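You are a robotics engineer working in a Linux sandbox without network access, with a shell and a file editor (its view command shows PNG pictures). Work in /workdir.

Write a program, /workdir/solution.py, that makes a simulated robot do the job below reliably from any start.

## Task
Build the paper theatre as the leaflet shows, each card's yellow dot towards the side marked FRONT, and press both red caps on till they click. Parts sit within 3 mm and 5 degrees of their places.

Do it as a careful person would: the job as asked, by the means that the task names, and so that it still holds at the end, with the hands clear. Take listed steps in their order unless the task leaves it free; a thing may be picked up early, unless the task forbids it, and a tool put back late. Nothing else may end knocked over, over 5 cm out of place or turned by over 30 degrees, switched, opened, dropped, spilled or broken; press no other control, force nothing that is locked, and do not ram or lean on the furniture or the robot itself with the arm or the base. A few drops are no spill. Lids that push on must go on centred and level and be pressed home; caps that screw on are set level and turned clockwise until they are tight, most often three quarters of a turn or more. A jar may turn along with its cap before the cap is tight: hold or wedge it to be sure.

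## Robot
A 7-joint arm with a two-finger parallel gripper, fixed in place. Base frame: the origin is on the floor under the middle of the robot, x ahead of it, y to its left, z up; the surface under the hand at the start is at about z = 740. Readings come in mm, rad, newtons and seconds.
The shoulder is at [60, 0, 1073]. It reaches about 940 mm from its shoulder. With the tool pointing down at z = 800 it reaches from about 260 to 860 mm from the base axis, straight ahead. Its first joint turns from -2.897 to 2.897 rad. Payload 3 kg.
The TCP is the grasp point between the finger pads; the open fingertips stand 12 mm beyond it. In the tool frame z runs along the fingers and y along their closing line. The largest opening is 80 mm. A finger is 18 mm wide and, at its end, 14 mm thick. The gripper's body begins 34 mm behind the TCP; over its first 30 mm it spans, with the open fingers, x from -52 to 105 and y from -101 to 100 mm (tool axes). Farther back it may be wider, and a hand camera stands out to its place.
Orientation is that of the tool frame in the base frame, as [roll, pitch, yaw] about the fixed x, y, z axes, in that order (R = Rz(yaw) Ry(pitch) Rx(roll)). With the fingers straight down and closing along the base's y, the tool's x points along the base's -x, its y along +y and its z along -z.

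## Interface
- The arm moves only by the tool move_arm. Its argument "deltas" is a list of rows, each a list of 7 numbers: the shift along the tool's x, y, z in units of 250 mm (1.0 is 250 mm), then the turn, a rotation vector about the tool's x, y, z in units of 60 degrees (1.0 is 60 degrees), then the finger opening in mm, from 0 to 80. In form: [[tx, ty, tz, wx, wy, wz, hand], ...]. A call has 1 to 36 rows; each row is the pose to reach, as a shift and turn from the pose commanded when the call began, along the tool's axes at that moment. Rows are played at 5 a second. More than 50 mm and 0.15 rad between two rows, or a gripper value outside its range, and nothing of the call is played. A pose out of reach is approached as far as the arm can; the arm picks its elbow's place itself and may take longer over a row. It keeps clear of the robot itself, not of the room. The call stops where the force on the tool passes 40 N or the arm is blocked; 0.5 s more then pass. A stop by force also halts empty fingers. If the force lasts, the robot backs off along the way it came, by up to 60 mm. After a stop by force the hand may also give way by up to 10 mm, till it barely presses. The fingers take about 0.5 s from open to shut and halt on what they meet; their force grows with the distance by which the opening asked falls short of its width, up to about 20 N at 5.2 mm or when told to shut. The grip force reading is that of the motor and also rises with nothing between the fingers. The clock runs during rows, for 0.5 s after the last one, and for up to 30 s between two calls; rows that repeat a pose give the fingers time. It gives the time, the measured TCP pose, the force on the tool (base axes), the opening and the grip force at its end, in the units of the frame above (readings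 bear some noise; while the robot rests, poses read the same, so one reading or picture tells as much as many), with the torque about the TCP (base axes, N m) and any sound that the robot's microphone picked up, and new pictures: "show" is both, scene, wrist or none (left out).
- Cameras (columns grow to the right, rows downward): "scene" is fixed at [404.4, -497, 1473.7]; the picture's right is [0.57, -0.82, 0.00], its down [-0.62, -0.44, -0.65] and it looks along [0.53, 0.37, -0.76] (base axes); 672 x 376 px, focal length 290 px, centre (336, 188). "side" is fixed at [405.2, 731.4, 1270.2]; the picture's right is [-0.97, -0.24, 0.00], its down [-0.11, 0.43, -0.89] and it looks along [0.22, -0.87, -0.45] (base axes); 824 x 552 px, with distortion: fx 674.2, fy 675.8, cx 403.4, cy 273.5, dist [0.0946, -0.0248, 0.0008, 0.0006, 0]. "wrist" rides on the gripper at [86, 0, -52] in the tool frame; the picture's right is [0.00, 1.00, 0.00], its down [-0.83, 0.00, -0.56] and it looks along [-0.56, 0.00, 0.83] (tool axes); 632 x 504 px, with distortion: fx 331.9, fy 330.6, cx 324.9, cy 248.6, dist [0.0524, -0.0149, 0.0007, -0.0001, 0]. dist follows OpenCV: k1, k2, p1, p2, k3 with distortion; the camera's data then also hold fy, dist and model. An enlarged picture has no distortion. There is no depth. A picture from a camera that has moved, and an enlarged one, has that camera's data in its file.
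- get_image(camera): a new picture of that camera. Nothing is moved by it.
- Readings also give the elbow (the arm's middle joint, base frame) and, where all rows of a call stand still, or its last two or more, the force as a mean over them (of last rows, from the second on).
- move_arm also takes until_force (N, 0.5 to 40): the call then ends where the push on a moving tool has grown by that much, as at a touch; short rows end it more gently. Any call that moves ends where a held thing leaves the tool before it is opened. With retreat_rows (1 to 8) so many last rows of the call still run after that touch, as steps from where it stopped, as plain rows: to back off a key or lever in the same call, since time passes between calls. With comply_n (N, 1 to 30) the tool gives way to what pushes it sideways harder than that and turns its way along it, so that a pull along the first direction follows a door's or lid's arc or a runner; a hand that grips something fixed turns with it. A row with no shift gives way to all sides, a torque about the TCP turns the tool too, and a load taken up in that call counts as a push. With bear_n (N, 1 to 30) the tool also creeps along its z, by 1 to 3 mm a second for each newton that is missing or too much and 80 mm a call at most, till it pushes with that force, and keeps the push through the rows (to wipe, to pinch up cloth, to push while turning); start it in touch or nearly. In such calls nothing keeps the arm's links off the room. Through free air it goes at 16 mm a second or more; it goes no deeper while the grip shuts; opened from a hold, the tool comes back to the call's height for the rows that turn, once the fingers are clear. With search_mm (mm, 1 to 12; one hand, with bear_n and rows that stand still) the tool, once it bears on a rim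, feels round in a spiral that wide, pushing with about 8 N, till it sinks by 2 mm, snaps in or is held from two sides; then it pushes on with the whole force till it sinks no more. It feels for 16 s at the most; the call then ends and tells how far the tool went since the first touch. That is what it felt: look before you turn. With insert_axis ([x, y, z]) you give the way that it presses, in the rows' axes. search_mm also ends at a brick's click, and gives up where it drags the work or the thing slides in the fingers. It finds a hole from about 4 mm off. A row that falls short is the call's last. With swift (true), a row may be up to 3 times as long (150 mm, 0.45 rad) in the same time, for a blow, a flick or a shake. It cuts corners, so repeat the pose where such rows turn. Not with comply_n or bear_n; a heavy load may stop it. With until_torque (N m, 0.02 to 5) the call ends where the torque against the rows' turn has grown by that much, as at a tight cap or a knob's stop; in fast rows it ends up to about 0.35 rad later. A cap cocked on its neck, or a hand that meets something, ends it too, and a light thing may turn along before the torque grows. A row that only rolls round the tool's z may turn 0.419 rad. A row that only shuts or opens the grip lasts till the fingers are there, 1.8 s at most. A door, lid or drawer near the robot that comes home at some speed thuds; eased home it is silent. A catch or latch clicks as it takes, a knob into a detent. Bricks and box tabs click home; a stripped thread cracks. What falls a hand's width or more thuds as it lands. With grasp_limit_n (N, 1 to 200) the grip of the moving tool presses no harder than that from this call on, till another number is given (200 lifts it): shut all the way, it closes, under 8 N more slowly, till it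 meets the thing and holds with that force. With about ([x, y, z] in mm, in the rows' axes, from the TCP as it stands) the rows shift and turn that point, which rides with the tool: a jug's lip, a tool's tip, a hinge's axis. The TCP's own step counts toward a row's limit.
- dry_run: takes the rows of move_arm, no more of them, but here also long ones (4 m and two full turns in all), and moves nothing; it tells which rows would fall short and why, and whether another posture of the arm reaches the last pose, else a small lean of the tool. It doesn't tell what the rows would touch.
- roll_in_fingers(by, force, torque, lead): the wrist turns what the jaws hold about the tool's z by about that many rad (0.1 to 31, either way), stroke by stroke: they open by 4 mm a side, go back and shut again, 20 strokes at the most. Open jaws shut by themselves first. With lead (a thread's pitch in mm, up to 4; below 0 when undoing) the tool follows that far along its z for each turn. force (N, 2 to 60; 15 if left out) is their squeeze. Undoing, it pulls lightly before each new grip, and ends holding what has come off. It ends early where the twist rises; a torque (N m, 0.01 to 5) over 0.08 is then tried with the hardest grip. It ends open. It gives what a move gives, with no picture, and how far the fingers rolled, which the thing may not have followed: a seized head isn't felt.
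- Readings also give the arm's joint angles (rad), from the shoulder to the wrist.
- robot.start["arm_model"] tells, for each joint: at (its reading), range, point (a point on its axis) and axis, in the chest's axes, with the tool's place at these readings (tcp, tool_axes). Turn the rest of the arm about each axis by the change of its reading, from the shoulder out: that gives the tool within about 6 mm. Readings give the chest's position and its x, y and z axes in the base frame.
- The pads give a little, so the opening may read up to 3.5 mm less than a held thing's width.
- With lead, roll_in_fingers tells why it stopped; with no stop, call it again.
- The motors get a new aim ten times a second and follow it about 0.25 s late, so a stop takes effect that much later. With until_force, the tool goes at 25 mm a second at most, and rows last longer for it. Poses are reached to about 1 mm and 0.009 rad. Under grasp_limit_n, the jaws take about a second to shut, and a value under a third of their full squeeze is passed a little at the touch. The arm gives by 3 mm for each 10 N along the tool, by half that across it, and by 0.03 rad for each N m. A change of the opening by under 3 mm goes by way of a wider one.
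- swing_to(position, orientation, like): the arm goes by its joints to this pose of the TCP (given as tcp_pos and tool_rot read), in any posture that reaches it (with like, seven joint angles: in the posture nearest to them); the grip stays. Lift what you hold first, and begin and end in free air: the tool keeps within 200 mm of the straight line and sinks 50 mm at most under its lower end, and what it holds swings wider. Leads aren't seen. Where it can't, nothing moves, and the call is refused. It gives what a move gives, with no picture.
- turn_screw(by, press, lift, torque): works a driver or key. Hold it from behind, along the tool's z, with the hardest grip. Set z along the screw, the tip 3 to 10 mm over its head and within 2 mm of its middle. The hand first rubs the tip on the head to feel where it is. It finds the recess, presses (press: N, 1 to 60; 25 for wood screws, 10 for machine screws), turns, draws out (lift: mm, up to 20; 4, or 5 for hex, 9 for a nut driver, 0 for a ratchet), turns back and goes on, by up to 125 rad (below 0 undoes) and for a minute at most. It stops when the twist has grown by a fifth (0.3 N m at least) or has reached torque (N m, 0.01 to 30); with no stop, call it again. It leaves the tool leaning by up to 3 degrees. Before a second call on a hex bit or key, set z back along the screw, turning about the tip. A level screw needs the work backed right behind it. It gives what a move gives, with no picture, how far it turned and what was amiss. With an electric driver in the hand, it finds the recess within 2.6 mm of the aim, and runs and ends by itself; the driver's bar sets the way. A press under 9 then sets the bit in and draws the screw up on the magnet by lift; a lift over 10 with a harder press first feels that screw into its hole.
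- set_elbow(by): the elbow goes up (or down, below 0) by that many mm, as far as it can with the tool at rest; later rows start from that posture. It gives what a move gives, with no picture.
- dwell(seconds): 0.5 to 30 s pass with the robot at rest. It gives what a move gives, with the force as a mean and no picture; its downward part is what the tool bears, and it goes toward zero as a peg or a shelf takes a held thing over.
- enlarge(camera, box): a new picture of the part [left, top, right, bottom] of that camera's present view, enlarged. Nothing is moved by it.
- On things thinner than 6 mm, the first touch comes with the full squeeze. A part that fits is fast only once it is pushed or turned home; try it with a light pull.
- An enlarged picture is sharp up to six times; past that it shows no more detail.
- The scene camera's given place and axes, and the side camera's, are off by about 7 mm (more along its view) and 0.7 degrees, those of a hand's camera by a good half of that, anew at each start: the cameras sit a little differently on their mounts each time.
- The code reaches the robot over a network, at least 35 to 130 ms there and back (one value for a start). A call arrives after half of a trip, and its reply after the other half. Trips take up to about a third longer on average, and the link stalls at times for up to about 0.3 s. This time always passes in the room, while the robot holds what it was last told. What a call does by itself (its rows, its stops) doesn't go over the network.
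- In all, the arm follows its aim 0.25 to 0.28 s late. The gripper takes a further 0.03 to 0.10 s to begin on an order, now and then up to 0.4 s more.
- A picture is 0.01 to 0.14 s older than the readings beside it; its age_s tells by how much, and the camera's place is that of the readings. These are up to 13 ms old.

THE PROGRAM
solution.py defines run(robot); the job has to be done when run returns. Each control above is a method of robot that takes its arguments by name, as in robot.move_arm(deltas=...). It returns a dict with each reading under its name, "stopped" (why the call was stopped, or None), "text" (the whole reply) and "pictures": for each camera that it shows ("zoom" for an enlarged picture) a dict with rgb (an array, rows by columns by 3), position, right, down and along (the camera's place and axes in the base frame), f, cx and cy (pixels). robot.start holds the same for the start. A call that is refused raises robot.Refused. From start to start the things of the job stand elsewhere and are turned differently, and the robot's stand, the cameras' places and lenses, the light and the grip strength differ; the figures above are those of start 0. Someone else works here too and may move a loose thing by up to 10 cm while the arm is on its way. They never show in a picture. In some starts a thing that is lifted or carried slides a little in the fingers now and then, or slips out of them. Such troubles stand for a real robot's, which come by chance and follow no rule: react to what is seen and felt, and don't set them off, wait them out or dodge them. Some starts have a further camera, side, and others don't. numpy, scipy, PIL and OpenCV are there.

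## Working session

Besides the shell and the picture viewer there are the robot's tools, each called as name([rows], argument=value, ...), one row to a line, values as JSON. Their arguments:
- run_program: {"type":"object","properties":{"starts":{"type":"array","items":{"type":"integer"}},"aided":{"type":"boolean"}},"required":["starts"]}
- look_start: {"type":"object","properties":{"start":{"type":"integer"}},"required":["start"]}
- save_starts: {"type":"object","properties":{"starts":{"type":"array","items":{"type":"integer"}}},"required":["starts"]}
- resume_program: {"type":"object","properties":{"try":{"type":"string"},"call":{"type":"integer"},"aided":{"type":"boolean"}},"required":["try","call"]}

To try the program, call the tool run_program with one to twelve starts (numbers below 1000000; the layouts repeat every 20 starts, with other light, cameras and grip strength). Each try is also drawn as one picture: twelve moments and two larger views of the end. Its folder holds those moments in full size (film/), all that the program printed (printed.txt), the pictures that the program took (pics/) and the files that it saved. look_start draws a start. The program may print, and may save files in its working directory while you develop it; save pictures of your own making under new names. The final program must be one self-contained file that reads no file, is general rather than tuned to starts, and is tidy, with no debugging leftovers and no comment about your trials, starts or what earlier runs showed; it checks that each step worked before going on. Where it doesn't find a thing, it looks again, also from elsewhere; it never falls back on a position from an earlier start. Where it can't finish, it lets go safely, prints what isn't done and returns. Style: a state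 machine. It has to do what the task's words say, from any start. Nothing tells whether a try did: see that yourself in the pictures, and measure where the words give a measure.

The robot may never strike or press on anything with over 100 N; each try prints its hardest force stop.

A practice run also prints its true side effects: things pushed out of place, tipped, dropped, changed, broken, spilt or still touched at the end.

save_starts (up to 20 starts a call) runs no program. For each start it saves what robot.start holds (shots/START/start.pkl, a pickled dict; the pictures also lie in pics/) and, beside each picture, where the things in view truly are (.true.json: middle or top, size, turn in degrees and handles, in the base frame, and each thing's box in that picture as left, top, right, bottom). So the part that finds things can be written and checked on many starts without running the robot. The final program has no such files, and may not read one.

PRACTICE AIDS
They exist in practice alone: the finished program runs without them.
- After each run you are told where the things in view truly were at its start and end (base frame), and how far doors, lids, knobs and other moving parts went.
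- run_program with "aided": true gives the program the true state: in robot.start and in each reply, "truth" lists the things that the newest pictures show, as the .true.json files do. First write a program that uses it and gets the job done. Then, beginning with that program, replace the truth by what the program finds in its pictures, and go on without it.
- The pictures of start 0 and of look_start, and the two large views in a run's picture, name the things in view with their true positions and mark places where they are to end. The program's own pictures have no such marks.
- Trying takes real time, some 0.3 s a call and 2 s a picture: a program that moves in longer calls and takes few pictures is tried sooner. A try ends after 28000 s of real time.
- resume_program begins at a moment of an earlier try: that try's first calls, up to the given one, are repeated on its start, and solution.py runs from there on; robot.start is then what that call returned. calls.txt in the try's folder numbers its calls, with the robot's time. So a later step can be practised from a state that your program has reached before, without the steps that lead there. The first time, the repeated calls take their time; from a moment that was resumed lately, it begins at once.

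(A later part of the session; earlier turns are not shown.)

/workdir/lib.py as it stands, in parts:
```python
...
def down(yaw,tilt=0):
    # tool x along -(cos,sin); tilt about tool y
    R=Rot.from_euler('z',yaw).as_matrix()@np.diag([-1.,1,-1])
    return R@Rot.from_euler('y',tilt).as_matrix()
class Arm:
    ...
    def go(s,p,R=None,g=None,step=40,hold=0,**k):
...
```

run_program(starts=[0])

```text
start 0: the program ran to its end; ended at 21 s after 17 calls; force stops 0; side effects: none; picture: runs/002_start0/film.png
truly, at the start (base frame, mm): window card middle [636.0, 270.0, 801.0], turned -90.0 degrees; fence card middle [553.0, 135.0, 801.0], turned -90.0 degrees; fir tree card middle [553.0, -195.0, 801.0], turned -90.0 degrees; cottage card middle [638.0, -195.0, 801.0], turned -90.0 degrees; snow hill card middle [553.0, 270.0, 801.0], turned -90.0 degrees; mountain card middle [638.0, 135.0, 801.0], turned -90.0 degrees; cloud card middle [553.0, -330.0, 801.0], turned -90.0 degrees; night sky card middle [638.0, -330.0, 801.0], turned -90.0 degrees; theatre roof middle [730.0, -230.0, 761.0], turned -90.0 degrees; pin cap middle [718.0, 205.0, 759.0], turned 90.0 degrees; pin cap middle [718.0, 140.0, 759.0], turned 90.0 degrees
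truly, at the end (base frame, mm): window card middle [636.0, 270.0, 801.0], turned -90.0 degrees; fence card middle [553.0, 135.0, 801.0], turned -90.0 degrees; fir tree card middle [553.0, -195.0, 801.0], turned -90.0 degrees; cottage card middle [638.0, -195.0, 801.0], turned -90.0 degrees; snow hill card middle [553.0, 270.0, 801.0], turned -90.0 degrees; mountain card middle [638.0, 135.0, 801.0], turned -90.0 degrees; cloud card middle [553.0, -330.0, 801.0], turned -90.0 degrees; night sky card middle [638.0, -330.0, 801.0], turned -90.0 degrees; theatre roof middle [730.0, -230.0, 761.0], turned -90.0 degrees; pin cap middle [718.0, 205.0, 759.0], turned 90.0 degrees; pin cap middle [718.0, 140.0, 759.0], turned 90.0 degrees; theatre case middle [628.0, -30.0, 817.0], turned -90.0 degrees; paper theatre board middle [658.0, -30.0, 751.0], turned -90.0 degrees
go [ 600.  -30. 1050.] -> [599.3, -29.7, 1049.5] [-3.14, 0.351, 3.14] [-0.5, 0.5, -0.8] None
time_s: 3.6
tcp_pos: [599.3, -29.7, 1049.5]
tool_rot: [-3.14, 0.351, 3.14]
ft_force: [-0.5, 0.5, -0.8]
moment: [0.04, -0.01, 0.01]
finger_gap: 80.2
grip_force: 0.0
joint angles: [0.108, -0.136, -0.166, 2.403, -0.009, 0.522, -0.051]
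elbow: [100.5, -7.6, 1395.8]
joints allow a turn about the tool's z of: [2.094, -3.665]
chest position: [0.0, 0.1, 1072.9]
chest axes: [[1.0, 0.0, 0.0], [0.0, 1.0, 0.0], [0.0, 0.0, 1.0]]
go [ 700.  -30. 1000.] -> [701.8, -31.9, 1001.2] [-3.136, 0.436, 3.142] [0.1, -1.1, -0.2] None
go [ 600.  -30. 1000.] -> [602.0, -30.7, 999.3] [3.141, 0.0, 3.138] [-0.9, 0.0, 1.2] None
go [600. -30. 950.] -> [599.6, -29.2, 949.4] [3.138, -0.434, -3.14] [-0.3, -0.3, 0.0] None
go [ 600. -250.  950.] -> [598.8, -250.9, 949.3] [3.138, 0.0, -3.14] [-0.2, -0.3, -0.7] None
go [600. 200. 950.] -> [600.5, 198.5, 948.2] [-3.14, 0.0, 3.141] [0.0, -0.3, 0.0] None
go [480. 200. 900.] -> [480.8, 199.6, 899.8] [-3.14, -0.002, 3.141] [0.3, 0.0, 0.3] None
go [480. -30. 900.] -> [481.8, -31.6, 899.8] [3.14, -0.001, -3.14] [0.2, 0.4, 0.3] None
go [ 480. -260.  900.] -> [479.7, -259.5, 901.7] [-3.142, -0.001, -3.141] [0.2, -0.4, -0.1] None
```

```bash
cd /workdir; ls runs/002_start0 runs/002_start0/*; cat runs/002_start0/calls.txt; cat runs/002_start0/pics/001*.json
```

```text
runs/002_start0/calls.txt
runs/002_start0/film.png
runs/002_start0/printed.txt
runs/002_start0/solution.py

runs/002_start0:
calls.txt
film
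film.png
pics
printed.txt
solution.py

runs/002_start0/film:
00_0s.png
01_0s.png
02_6s.png
03_6s.png
04_6s.png
05_11s.png
06_11s.png
07_17s.png
08_17s.png
09_17s.png
10_21s.png
11_21s.png

runs/002_start0/pics:
000_scene.json
000_scene.png
000_side.json
000_side.png
000_wrist.json
000_wrist.png
001_zoom.json
001_zoom.png
002_zoom.json
002_zoom.png
003_zoom.json
003_zoom.png
004_zoom.json
004_zoom.png
005_zoom.json
005_zoom.png
006_zoom.json
006_zoom.png
007_wrist.json
007_wrist.png
008_wrist.json
008_wrist.png
010_zoom.json
010_zoom.png
011_zoom.json
011_zoom.png
012_wrist.json
012_wrist.png
013_wrist.json
013_wrist.png
014_wrist.json
014_wrist.png
016_wrist.json
016_wrist.png
017_wrist.json
017_wrist.png
019_wrist.json
019_wrist.png
020_wrist.json
020_wrist.png
1 0.1 s enlarge
2 0.1 s enlarge
3 0.2 s enlarge
4 0.3 s enlarge
5 0.4 s enlarge
6 0.5 s enlarge
7 3.6 s move_arm
8 5.5 s move_arm
9 5.6 s enlarge
10 5.7 s enlarge
11 7.8 s move_arm
12 9.3 s move_arm
13 11.1 s move_arm
14 14.9 s move_arm
15 17.0 s move_arm
16 18.8 s move_arm
17 20.7 s move_arm
{"position": [405.2, 731.4, 1270.2], "right": [-0.9701, -0.2427, 0.0], "down": [-0.1088, 0.4349, -0.8939], "along": [0.217, -0.8672, -0.4483], "f": 1133.8, "cx": 693.8, "cy": 272.3, "age_s": 0.11}
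```

View /workdir/runs/002_start0/film.png

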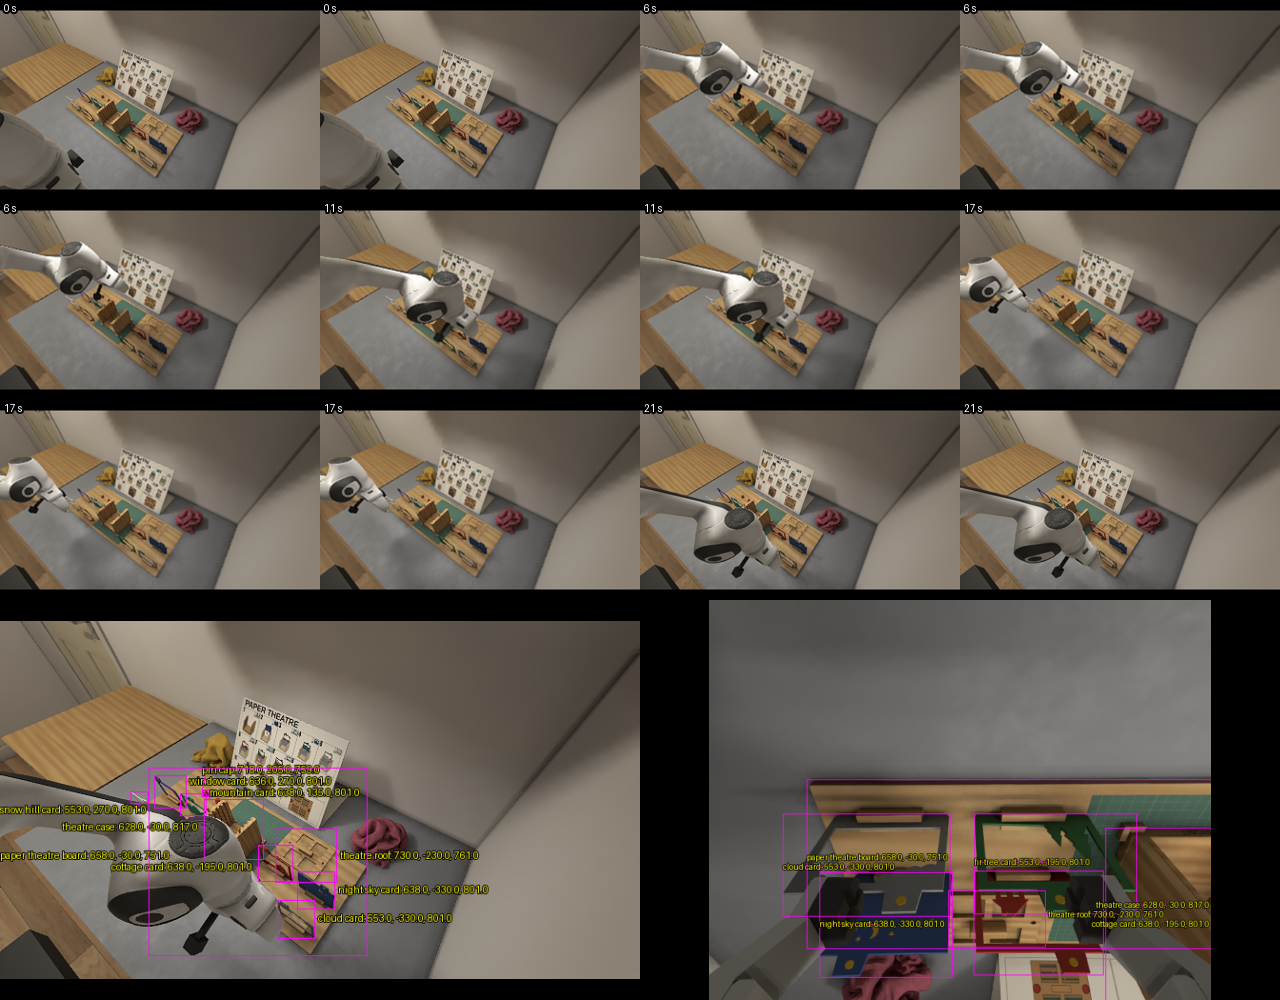

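```bash
cd /workdir; python3 -c "
import cv2
d='runs/002_start0/pics/'
for n in ['007_wrist','008_wrist','010_zoom','011_zoom','012_wrist','013_wrist','014_wrist','016_wrist','017_wrist','019_wrist','020_wrist']:
    im=cv2.imread(d+n+'.png'); print(n,im.shape)
    cv2.imwrite('pics/r_'+n+'.png',im[::-1,::-1])
import numpy as np
cv2.imwrite('pics/m1.png',np.vstack([np.hstack([cv2.imread('pics/r_'+n+'_wrist.png') for n in r]) for r in (['007','008','012'],['013','014','016'],['017','019','020'])]))
"
```

```text
007_wrist (504, 632, 3)
008_wrist (504, 632, 3)
010_zoom (504, 632, 3)
011_zoom (504, 632, 3)
012_wrist (504, 632, 3)
013_wrist (504, 632, 3)
014_wrist (504, 632, 3)
016_wrist (504, 632, 3)
017_wrist (504, 632, 3)
019_wrist (504, 632, 3)
020_wrist (504, 632, 3)
```

View /workdir/pics/m1.png

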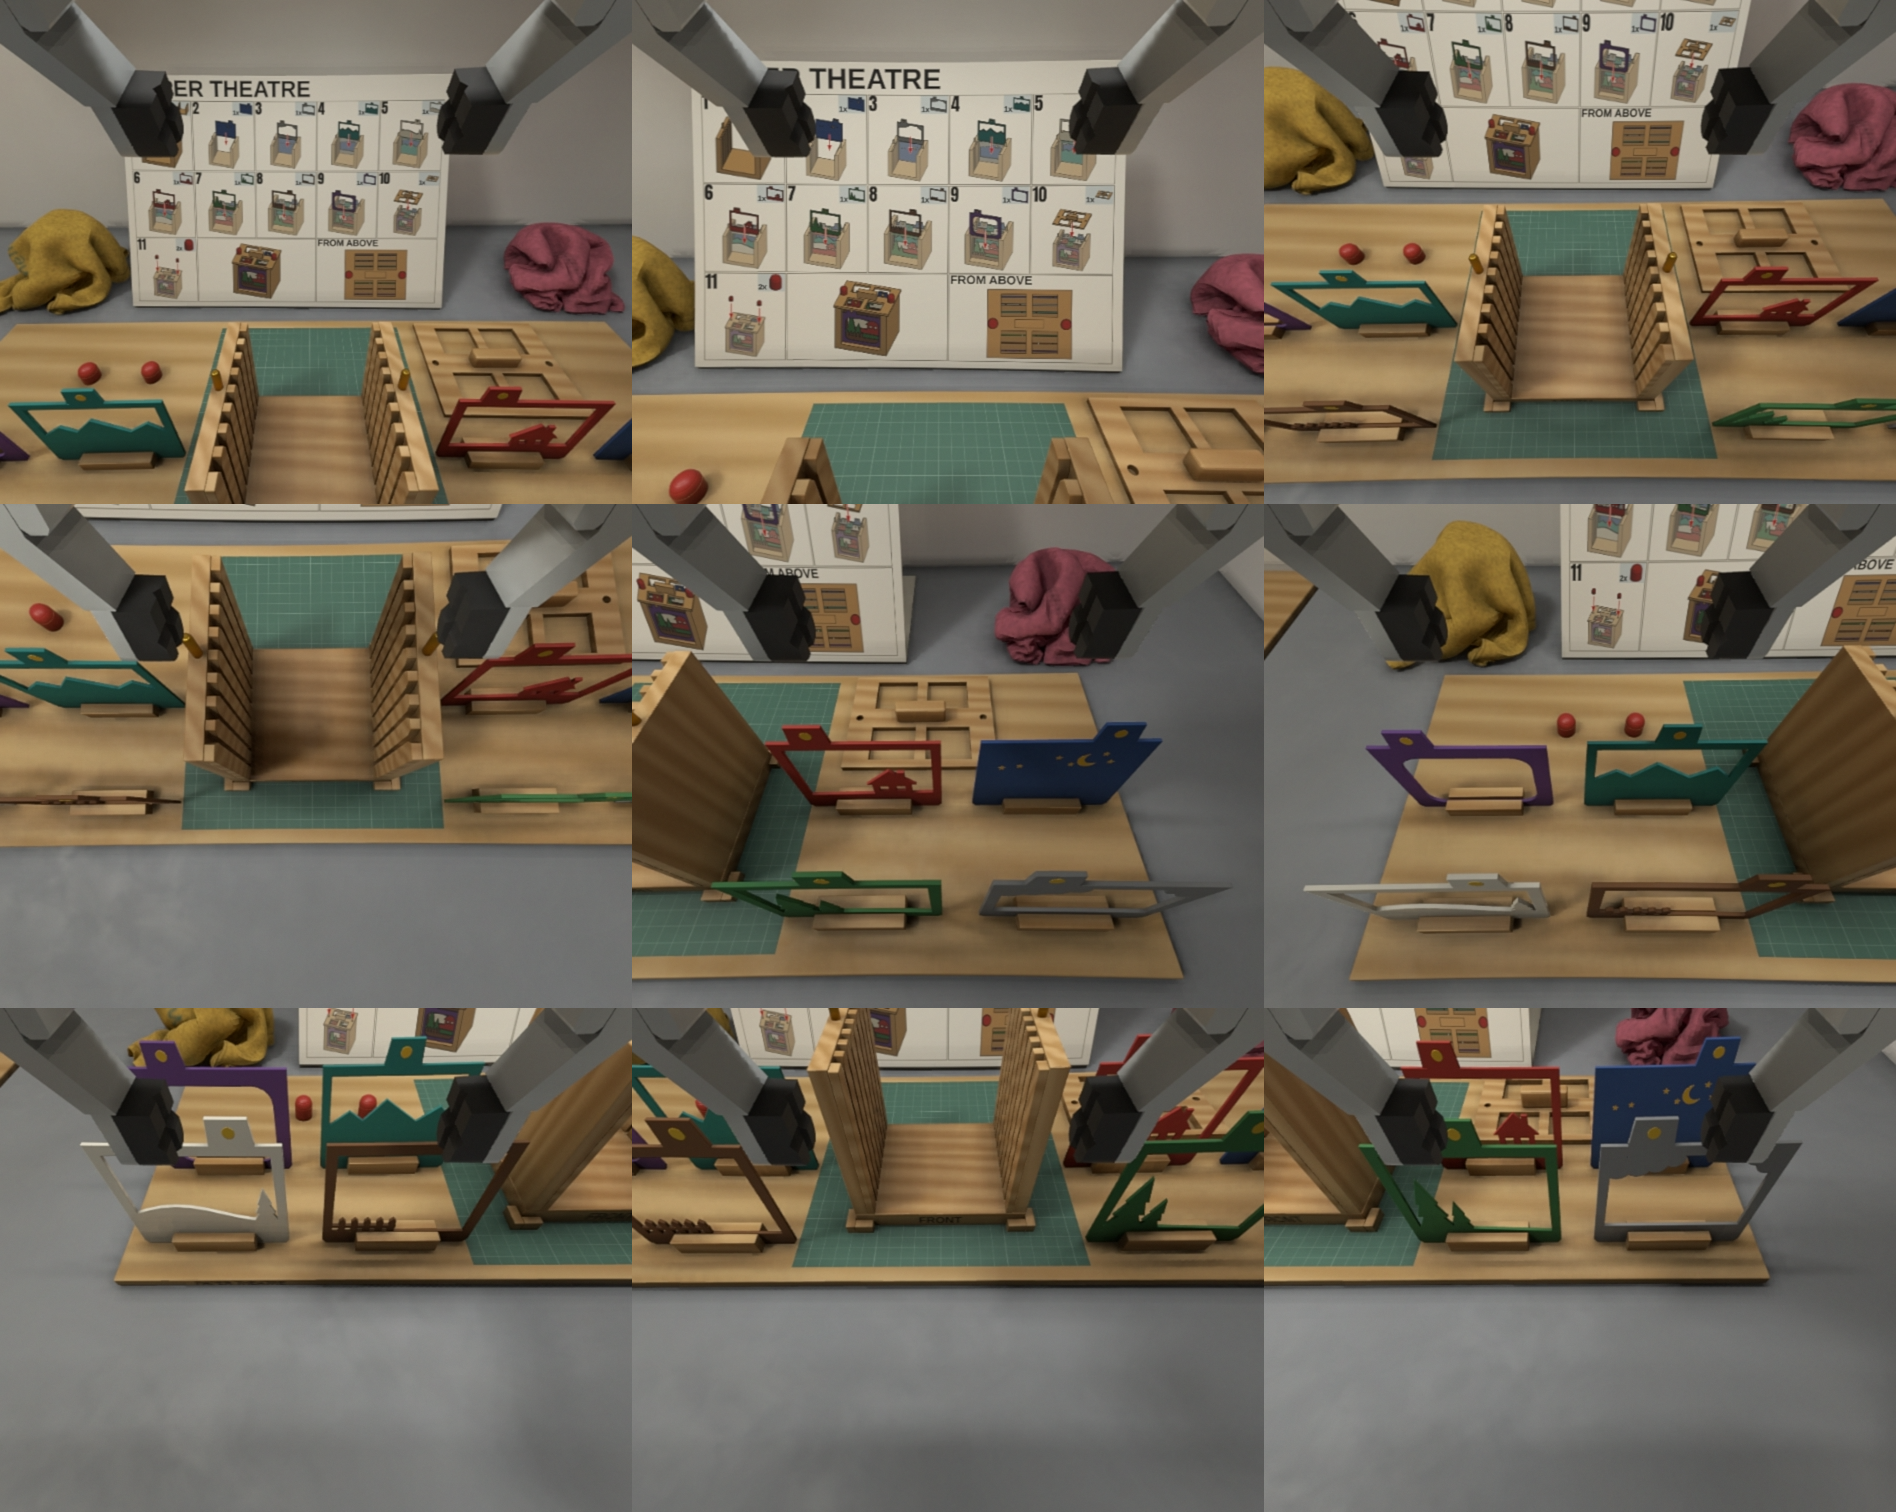

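```bash
cd /workdir; cat > solution.py <<'E'
exec(open('/workdir/lib.py').read())
def sv(name,p):
    pickle.dump(p,open(name+'.pkl','wb'))
def run(robot):
    a=Arm(robot)
    a.go([600,-30,1050],down(0,np.radians(-20)))
    a.go([700,-30,1000],down(0,np.radians(-25)),show='wrist')
    # picture is upside down: leaflet spans x 140..570, y 130..440
    for x in (140,280,420):
        for y in (130,230,320):
            robot.enlarge(camera='wrist',box=[x,y,x+150,y+110])
    a.go([640,-30,1000],down(0,0))
    a.go([660,-30,930],down(0,np.radians(20)),show='wrist')
    for b in ([100,200,260,360],[380,200,540,360],[100,80,300,280],[340,80,540,280]):
        robot.enlarge(camera='wrist',box=b)
    a.go([700,-30,1000],down(0,0))
    a.go([760,-230,930],down(0,np.radians(10)),show='wrist')
    robot.enlarge(camera='wrist',box=[200,150,450,400])
    a.go([760,170,930],down(0,np.radians(10)),show='wrist')
    robot.enlarge(camera='wrist',box=[200,200,450,400])
E
```

```text
(no output)
```

run_program(starts=[0])

```text
start 0: the program ran to its end; ended at 15 s after 22 calls; force stops 0; side effects: none; picture: runs/003_start0/film.png
truly, at the start (base frame, mm): window card middle [636.0, 270.0, 801.0], turned -90.0 degrees; fence card middle [553.0, 135.0, 801.0], turned -90.0 degrees; fir tree card middle [553.0, -195.0, 801.0], turned -90.0 degrees; cottage card middle [638.0, -195.0, 801.0], turned -90.0 degrees; snow hill card middle [553.0, 270.0, 801.0], turned -90.0 degrees; mountain card middle [638.0, 135.0, 801.0], turned -90.0 degrees; cloud card middle [553.0, -330.0, 801.0], turned -90.0 degrees; night sky card middle [638.0, -330.0, 801.0], turned -90.0 degrees; theatre roof middle [730.0, -230.0, 761.0], turned -90.0 degrees; pin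 cap middle [718.0, 205.0, 759.0], turned 90.0 degrees; pin cap middle [718.0, 140.0, 759.0], turned 90.0 degrees
truly, at the end (base frame, mm): window card middle [636.0, 270.0, 801.0], turned -90.0 degrees; fence card middle [553.0, 135.0, 801.0], turned -90.0 degrees; fir tree card middle [553.0, -195.0, 801.0], turned -90.0 degrees; cottage card middle [638.0, -195.0, 801.0], turned -90.0 degrees; snow hill card middle [553.0, 270.0, 801.0], turned -90.0 degrees; mountain card middle [638.0, 135.0, 801.0], turned -90.0 degrees; cloud card middle [553.0, -330.0, 801.0], turned -90.0 degrees; night sky card middle [638.0, -330.0, 801.0], turned -90.0 degrees; theatre roof middle [730.0, -230.0, 761.0], turned -90.0 degrees; pin cap middle [718.0, 205.0, 759.0], turned 90.0 degrees; pin cap middle [718.0, 140.0, 759.0], turned 90.0 degrees; paper theatre leaflet middle [924.0, 0.0, 873.0], turned -91.0 degrees; yellow baby t-shirt middle [890.0, 328.0, 771.0], its own corners (two of the hem, then the upper outer ends) [[819.0, 298.0, 741.0], [882.0, 312.0, 742.0], [963.0, 277.0, 746.0], [851.0, 414.0, 741.0]], the middle of its top edge [964.0, 380.0, 749.0], 23% lying open; theatre case middle [628.0, -30.0, 817.0], turned -90.0 degrees; paper theatre board middle [658.0, -30.0, 751.0], turned -90.0 degrees
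go [ 600.  -30. 1050.] -> [599.5, -29.8, 1049.6] [-3.14, 0.349, -3.14] [-0.5, 0.6, -0.8] None
go [ 700.  -30. 1000.] -> [701.0, -32.8, 999.3] [3.142, 0.433, -3.14] [-0.3, 0.6, 0.2] None
go [ 640.  -30. 1000.] -> [641.3, -30.4, 998.9] [3.141, 0.004, -3.141] [-0.8, 0.2, 0.8] None
go [660. -30. 930.] -> [659.4, -30.1, 929.7] [-3.139, -0.347, -3.142] [-1.1, -0.3, -0.9] None
go [ 700.  -30. 1000.] -> [699.9, -29.9, 998.1] [-3.14, -0.003, 3.142] [0.1, 0.7, 0.2] None
go [ 760. -230.  930.] -> [760.4, -231.0, 929.9] [3.138, -0.171, -3.14] [0.4, 0.5, -0.1] None
go [760. 170. 930.] -> [761.6, 170.7, 927.7] [-3.141, -0.171, -3.14] [-0.6, -0.2, 0.1] None
```

```bash
cd /workdir; ls runs/003_start0/pics/*.png; cat > mont.py <<'E'
import sys,cv2,numpy as np
# mont.py out cols scale flip files...
out,cols,sc,flip=sys.argv[1],int(sys.argv[2]),float(sys.argv[3]),int(sys.argv[4])
ims=[]
for f in sys.argv[5:]:
    im=cv2.imread(f)
    if flip: im=np.ascontiguousarray(im[::-1,::-1])
    if sc!=1: im=cv2.resize(im,None,fx=sc,fy=sc,interpolation=cv2.INTER_AREA if sc<1 else cv2.INTER_CUBIC)
    cv2.putText(im,f.split('/')[-1][:-4],(4,14),0,0.5,(0,255,255),1)
    ims.append(im)
h=max(i.shape[0] for i in ims);w=max(i.shape[1] for i in ims)
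ims=[cv2.copyMakeBorder(i,0,h-i.shape[0],0,w-i.shape[1],0) for i in ims]
while len(ims)%cols: ims.append(np.zeros_like(ims[0]))
cv2.imwrite(out,np.vstack([np.hstack(ims[r:r+cols]) for r in range(0,len(ims),cols)]))
E
z=($(ls runs/003_start0/pics/*zoom.png)); python3 mont.py pics/m2.png 3 1 1 ${z[8]} ${z[5]} ${z[2]} ${z[7]} ${z[4]} ${z[1]} ${z[6]} ${z[3]} ${z[0]}; w=($(ls runs/003_start0/pics/*wrist.png)); python3 mont.py pics/m3.png 3 1 1 ${w[@]:2} ${z[@]:9}
```

```text
runs/003_start0/pics/000_scene.png
runs/003_start0/pics/000_side.png
runs/003_start0/pics/000_wrist.png
runs/003_start0/pics/002_wrist.png
runs/003_start0/pics/003_zoom.png
runs/003_start0/pics/004_zoom.png
runs/003_start0/pics/005_zoom.png
runs/003_start0/pics/006_zoom.png
runs/003_start0/pics/007_zoom.png
runs/003_start0/pics/008_zoom.png
runs/003_start0/pics/010_zoom.png
runs/003_start0/pics/011_zoom.png
runs/003_start0/pics/012_zoom.png
runs/003_start0/pics/014_wrist.png
runs/003_start0/pics/015_zoom.png
runs/003_start0/pics/016_zoom.png
runs/003_start0/pics/017_zoom.png
runs/003_start0/pics/018_zoom.png
runs/003_start0/pics/021_wrist.png
runs/003_start0/pics/022_zoom.png
runs/003_start0/pics/023_wrist.png
runs/003_start0/pics/024_zoom.png
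```

View /workdir/pics/m2.png

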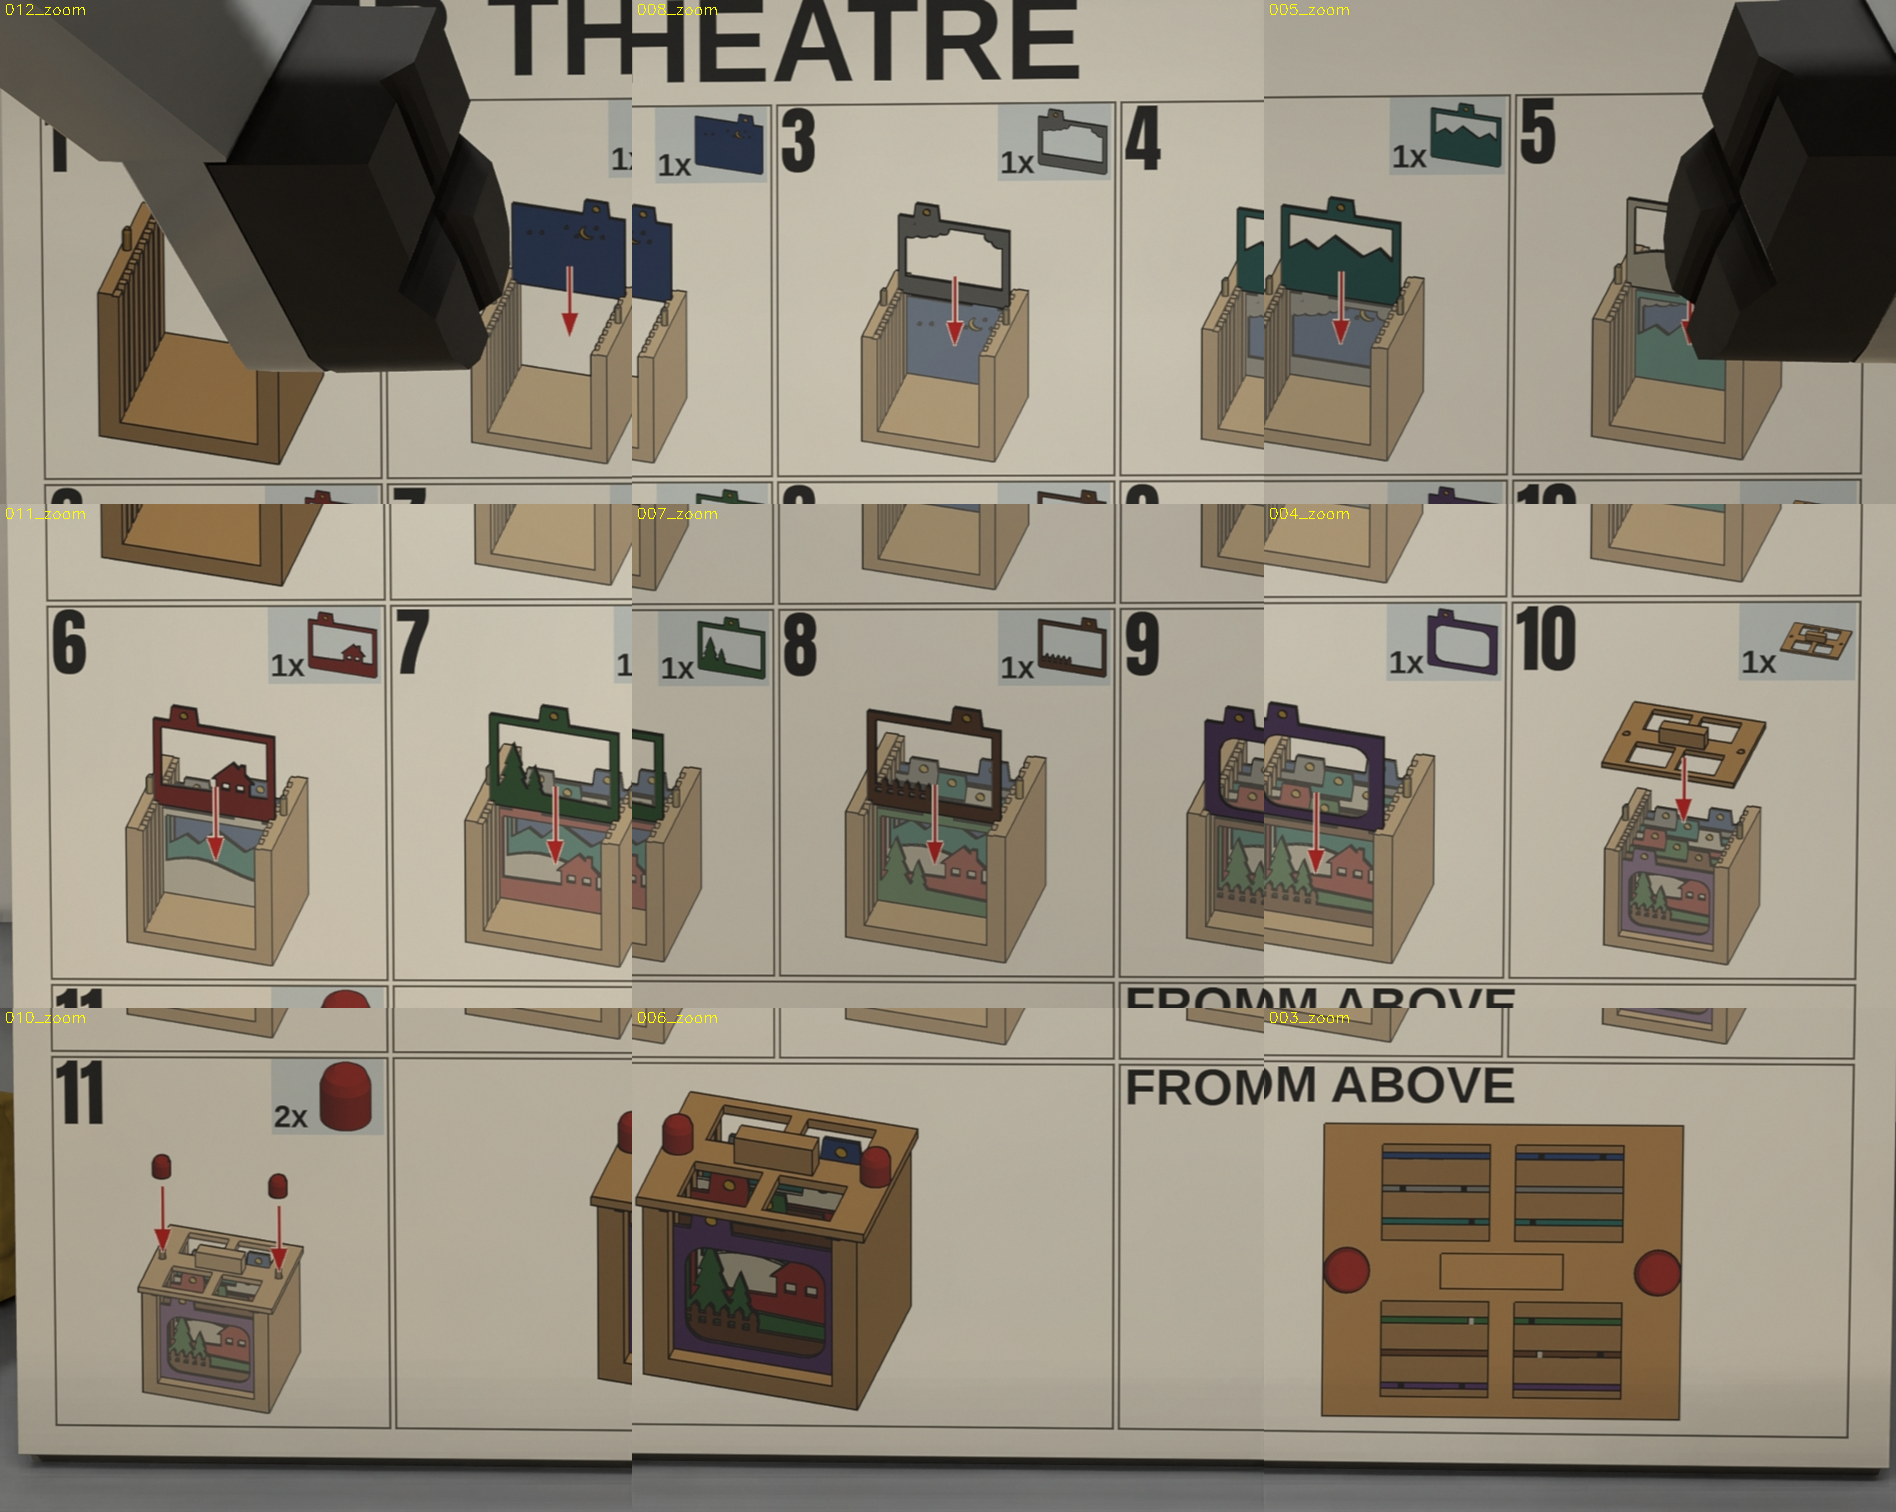

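View /workdir/pics/m3.png

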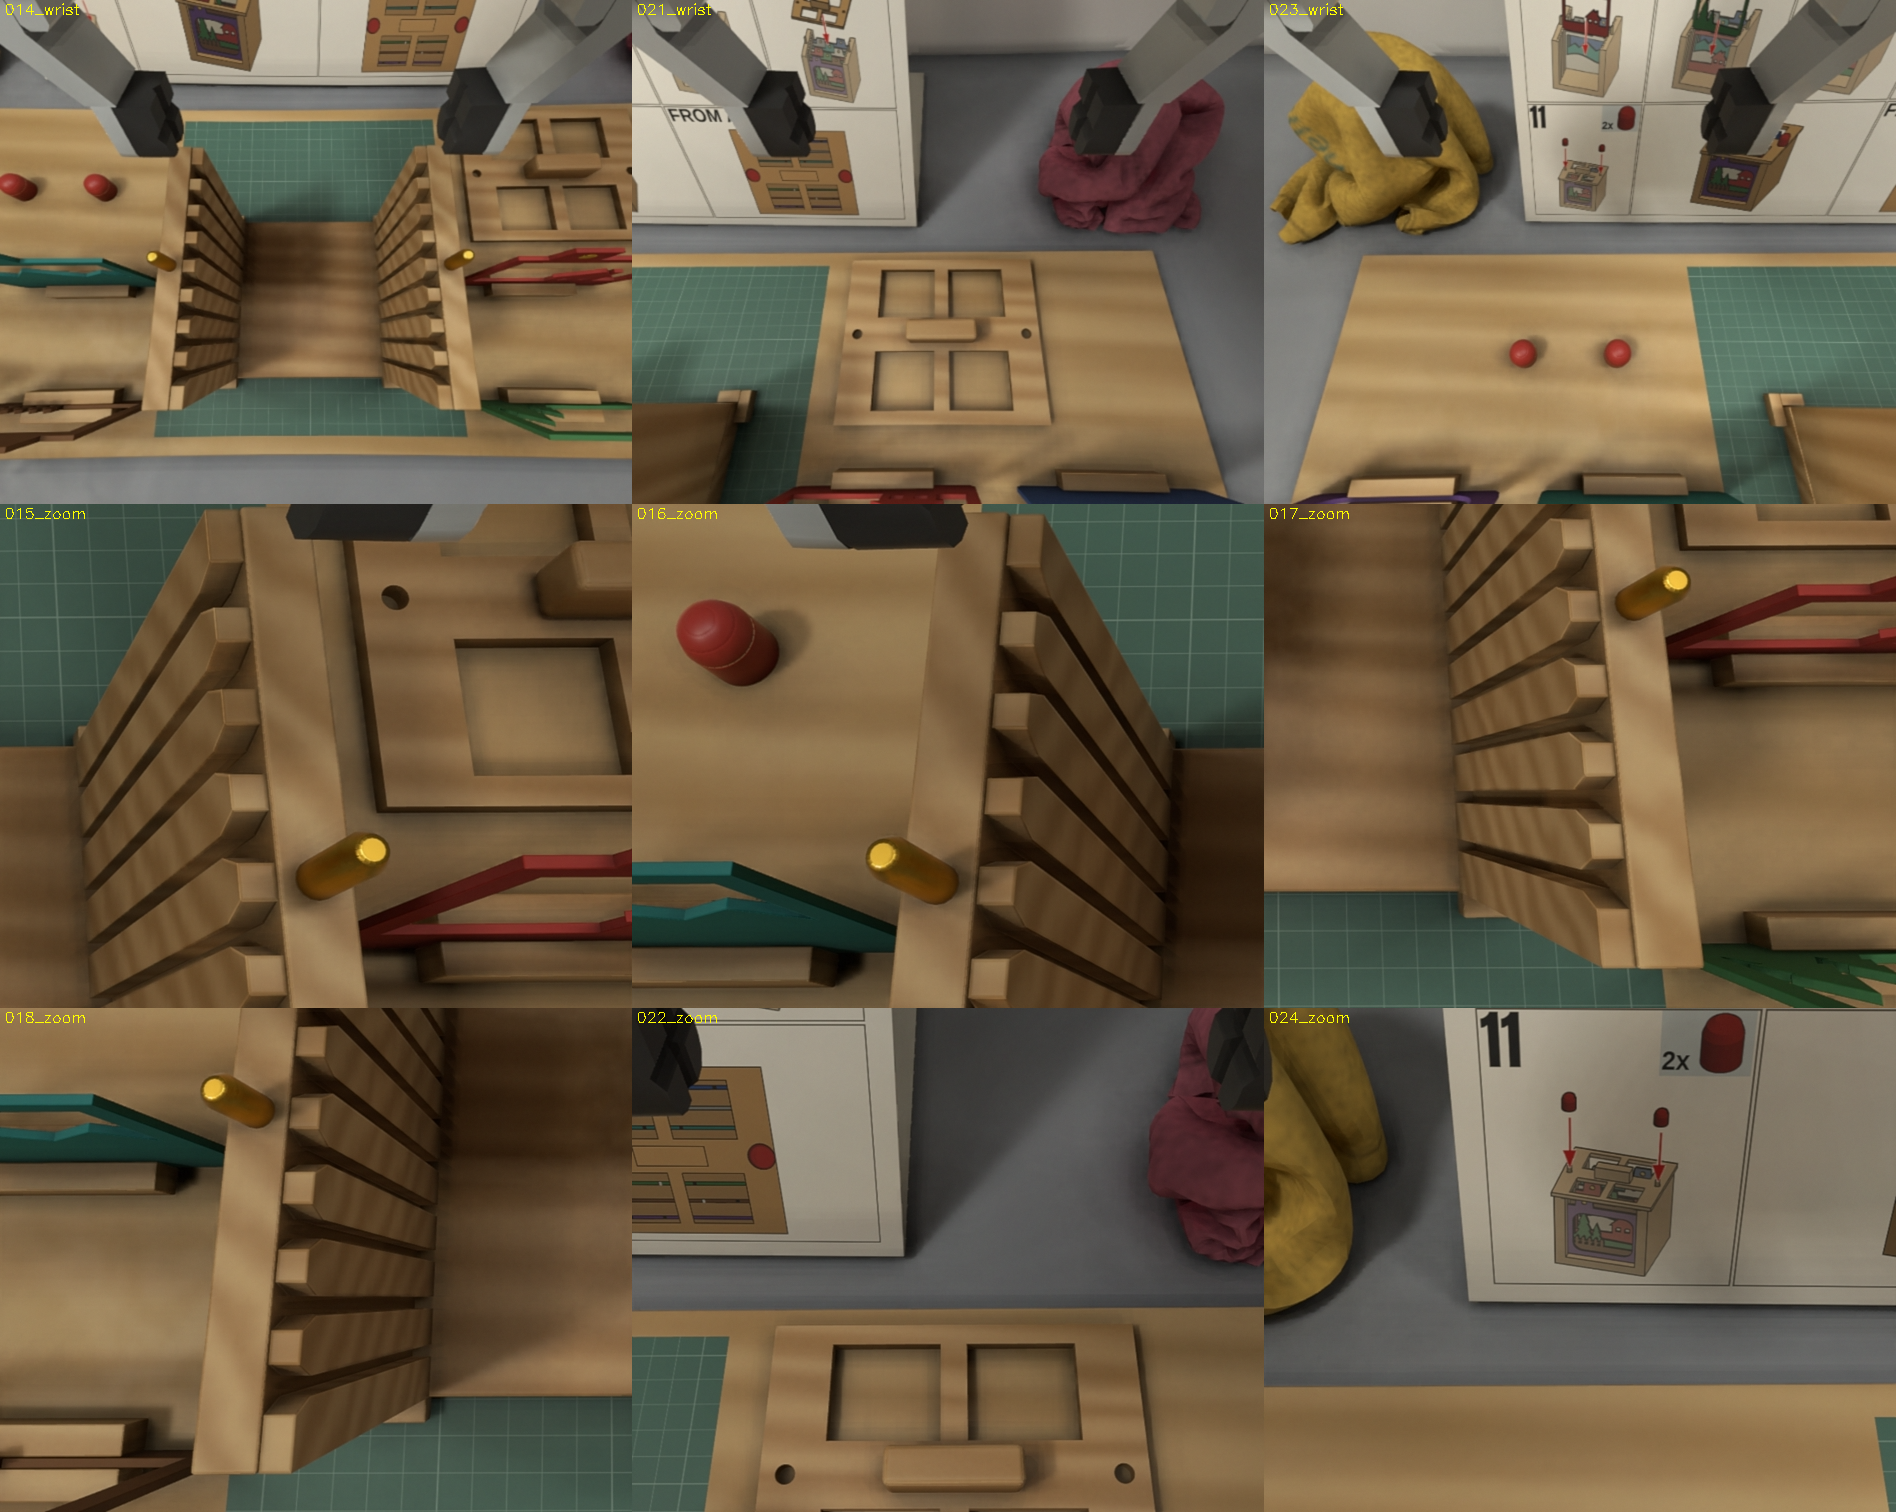

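```bash
cd /workdir
cat > solution.py <<'E'
exec(open('/workdir/lib.py').read())
def run(robot):
    a=Arm(robot); out=[]; log=open('log.txt','w')
    def L(*x): print(*x,file=log,flush=True)
    import builtins
    globals()['print']=L
    def zoom(tag,box):
        r=robot.enlarge(camera='wrist',box=box); p=r['pictures']['zoom']; p['tag']=tag; p['tcp']=a.last['tcp_pos']; p['rot']=a.last['tool_rot']; out.append(p)
        L('  zoom',tag,p['position'],[k for k in r if k!='pictures'][:4])
    def view(tag,target,yaw,tilt,dist,n=2,half=110):
        R=down(np.radians(yaw),np.radians(tilt))
        cam=np.array(target)-dist*(R@np.array([-0.5605,0,0.8282]))
        p=cam-R@np.array([86,0,-52.])
        a.go(p,R); r=robot.dwell(seconds=0.5); a.last=r; L('  dwell',r['tcp_pos'],r['tool_rot'])
        r=robot.get_image(camera='wrist'); q=r['pictures']['wrist']; q['tag']=tag; q['tcp']=a.last['tcp_pos']; q['rot']=a.last['tool_rot']; out.append(q)
        if n==1: zoom(tag,[325-half*1.25,249-half,325+half*1.25,249+half])
        else:
            for i in (-1,0):
                for j in (-1,0):
                    zoom(tag,[325+i*half*1.25,249+j*half,325+(i+1)*half*1.25,249+(j+1)*half])
    a.go([600,-30,1050],down(0))
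    C=[628,-30,850]
    view('c0',C,0,20,230)
    view('c1',C,0,-10,260,n=1,half=130)
    view('c2',C,90,20,230,n=2)
    view('c3',C,90,-10,260,n=1,half=130)
    view('c4',C,0,10,400,n=1,half=150)
    view('c5',C,-90,20,230,n=2)
    view('c6',C,-90,-10,260,n=1,half=130)
    # small steps
    a.go([628,-30,1000],down(np.radians(-90)))
    for k in range(3):
        r=robot.dwell(seconds=0.5); L('  dwell',r['tcp_pos'],r['tool_rot'])
    for d in ([0.5,0,0],[0.5,0,0],[0.5,0,0],[-0.5,0,0],[-0.5,0,0],[0,0.5,0],[0,0.5,0],[0,0.5,0],[0,-0.5,0],[0,-0.5,0],[0,0,-10],[0,0,-10],[0,0,-30],[0,0,50]):
        a.go(a.p+d)
    a.go([560,-30,1050],down(0))
    view('l0',[553,200,800],0,-15,260)
    view('l1',[638,200,800],0,-5,300)
    a.go([560,-30,1050],down(0))
    view('r0',[553,-260,800],0,-15,260)
    view('r1',[638,-260,800],0,-5,300)
    view('f0',[730,-230,755],0,15,260,n=1,half=110)
    view('f1',[730,-230,755],60,-5,280,n=1,half=110)
    a.go([660,-30,1050],down(0))
    view('k0',[718,172,755],0,15,260,n=1,half=60)
    view('k1',[718,172,755],-90,-15,300,n=1,half=60)
    pickle.dump(out,open('views.pkl','wb'))
E
```

```text
(no output)
```

run_program(starts=[0])

```text
start 0: the program crashed; ended at 3 s after 1 calls; force stops 0; side effects: none; picture: runs/004_start0/film.png
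truly, at the start (base frame, mm): window card middle [636.0, 270.0, 801.0], turned -90.0 degrees; fence card middle [553.0, 135.0, 801.0], turned -90.0 degrees; fir tree card middle [553.0, -195.0, 801.0], turned -90.0 degrees; cottage card middle [638.0, -195.0, 801.0], turned -90.0 degrees; snow hill card middle [553.0, 270.0, 801.0], turned -90.0 degrees; mountain card middle [638.0, 135.0, 801.0], turned -90.0 degrees; cloud card middle [553.0, -330.0, 801.0], turned -90.0 degrees; night sky card middle [638.0, -330.0, 801.0], turned -90.0 degrees; theatre roof middle [730.0, -230.0, 761.0], turned -90.0 degrees; pin cap middle [718.0, 205.0, 759.0], turned 90.0 degrees; pin cap middle [718.0, 140.0, 759.0], turned 90.0 degrees
truly, at the end (base frame, mm): window card middle [636.0, 270.0, 801.0], turned -90.0 degrees; fence card middle [553.0, 135.0, 801.0], turned -90.0 degrees; fir tree card middle [553.0, -195.0, 801.0], turned -90.0 degrees; cottage card middle [638.0, -195.0, 801.0], turned -90.0 degrees; snow hill card middle [553.0, 270.0, 801.0], turned -90.0 degrees; mountain card middle [638.0, 135.0, 801.0], turned -90.0 degrees; cloud card middle [553.0, -330.0, 801.0], turned -90.0 degrees; night sky card middle [638.0, -330.0, 801.0], turned -90.0 degrees; theatre roof middle [730.0, -230.0, 761.0], turned -90.0 degrees; pin cap middle [718.0, 205.0, 759.0], turned 90.0 degrees; pin cap middle [718.0, 140.0, 759.0], turned 90.0 degrees; theatre case middle [628.0, -30.0, 817.0], turned -90.0 degrees; paper theatre board middle [658.0, -30.0, 751.0], turned -90.0 degrees; paper theatre leaflet middle [924.0, 0.0, 873.0], turned -91.0 degrees
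Traceback (most recent call last):
  File "solution.py", line 21, in run
    a.go([600,-30,1050],down(0))
    ~~~~^^^^^^^^^^^^^^^^^^^^^^^^
  File "<string>", line 21, in go
  File "solution.py", line 4, in L
    def L(*x): print(*x,file=log,flush=True)
               ~~~~~^^^^^^^^^^^^^^^^^^^^^^^^
TypeError: run.<locals>.L() got an unexpected keyword argument 'file'
```

```bash
cd /workdir; ls runs/004_start0; grep -v zoom runs/004_start0/log.txt; grep zoom runs/004_start0/log.txt | head -5
```

```text
calls.txt
film
film.png
log.txt
pics
printed.txt
solution.py
```

```bash
cd /workdir; sed -i "s/def L(\*x): print(\*x,file=log,flush=True)/def L(*x): log.write(' '.join(map(str,x))+'\\\\n'); log.flush()/" solution.py; sed -n 4p solution.py
```

```text
    def L(*x): log.write(' '.join(map(str,x))+'\n'); log.flush()
```

run_program(starts=[0])

```text
start 0: the program ran to its end; ended at 80 s after 103 calls; force stops 0; side effects: none; picture: runs/005_start0/film.png
truly, at the start (base frame, mm): window card middle [636.0, 270.0, 801.0], turned -90.0 degrees; fence card middle [553.0, 135.0, 801.0], turned -90.0 degrees; fir tree card middle [553.0, -195.0, 801.0], turned -90.0 degrees; cottage card middle [638.0, -195.0, 801.0], turned -90.0 degrees; snow hill card middle [553.0, 270.0, 801.0], turned -90.0 degrees; mountain card middle [638.0, 135.0, 801.0], turned -90.0 degrees; cloud card middle [553.0, -330.0, 801.0], turned -90.0 degrees; night sky card middle [638.0, -330.0, 801.0], turned -90.0 degrees; theatre roof middle [730.0, -230.0, 761.0], turned -90.0 degrees; pin cap middle [718.0, 205.0, 759.0], turned 90.0 degrees; pin cap middle [718.0, 140.0, 759.0], turned 90.0 degrees
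truly, at the end (base frame, mm): window card middle [636.0, 270.0, 801.0], turned -90.0 degrees; fence card middle [553.0, 135.0, 801.0], turned -90.0 degrees; fir tree card middle [553.0, -195.0, 801.0], turned -90.0 degrees; cottage card middle [638.0, -195.0, 801.0], turned -90.0 degrees; snow hill card middle [553.0, 270.0, 801.0], turned -90.0 degrees; mountain card middle [638.0, 135.0, 801.0], turned -90.0 degrees; cloud card middle [553.0, -330.0, 801.0], turned -90.0 degrees; night sky card middle [638.0, -330.0, 801.0], turned -90.0 degrees; theatre roof middle [730.0, -230.0, 761.0], turned -90.0 degrees; pin cap middle [718.0, 205.0, 759.0], turned 90.0 degrees; pin cap middle [718.0, 140.0, 759.0], turned 90.0 degrees; yellow baby t-shirt middle [890.0, 328.0, 771.0], its own corners (two of the hem, then the upper outer ends) [[819.0, 298.0, 741.0], [882.0, 312.0, 742.0], [963.0, 277.0, 746.0], [851.0, 414.0, 741.0]], the middle of its top edge [964.0, 380.0, 749.0], 23% lying open; theatre case middle [628.0, -30.0, 817.0], turned -90.0 degrees; paper theatre leaflet middle [924.0, 0.0, 873.0], turned -91.0 degrees; paper theatre board middle [658.0, -30.0, 751.0], turned -90.0 degrees
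```

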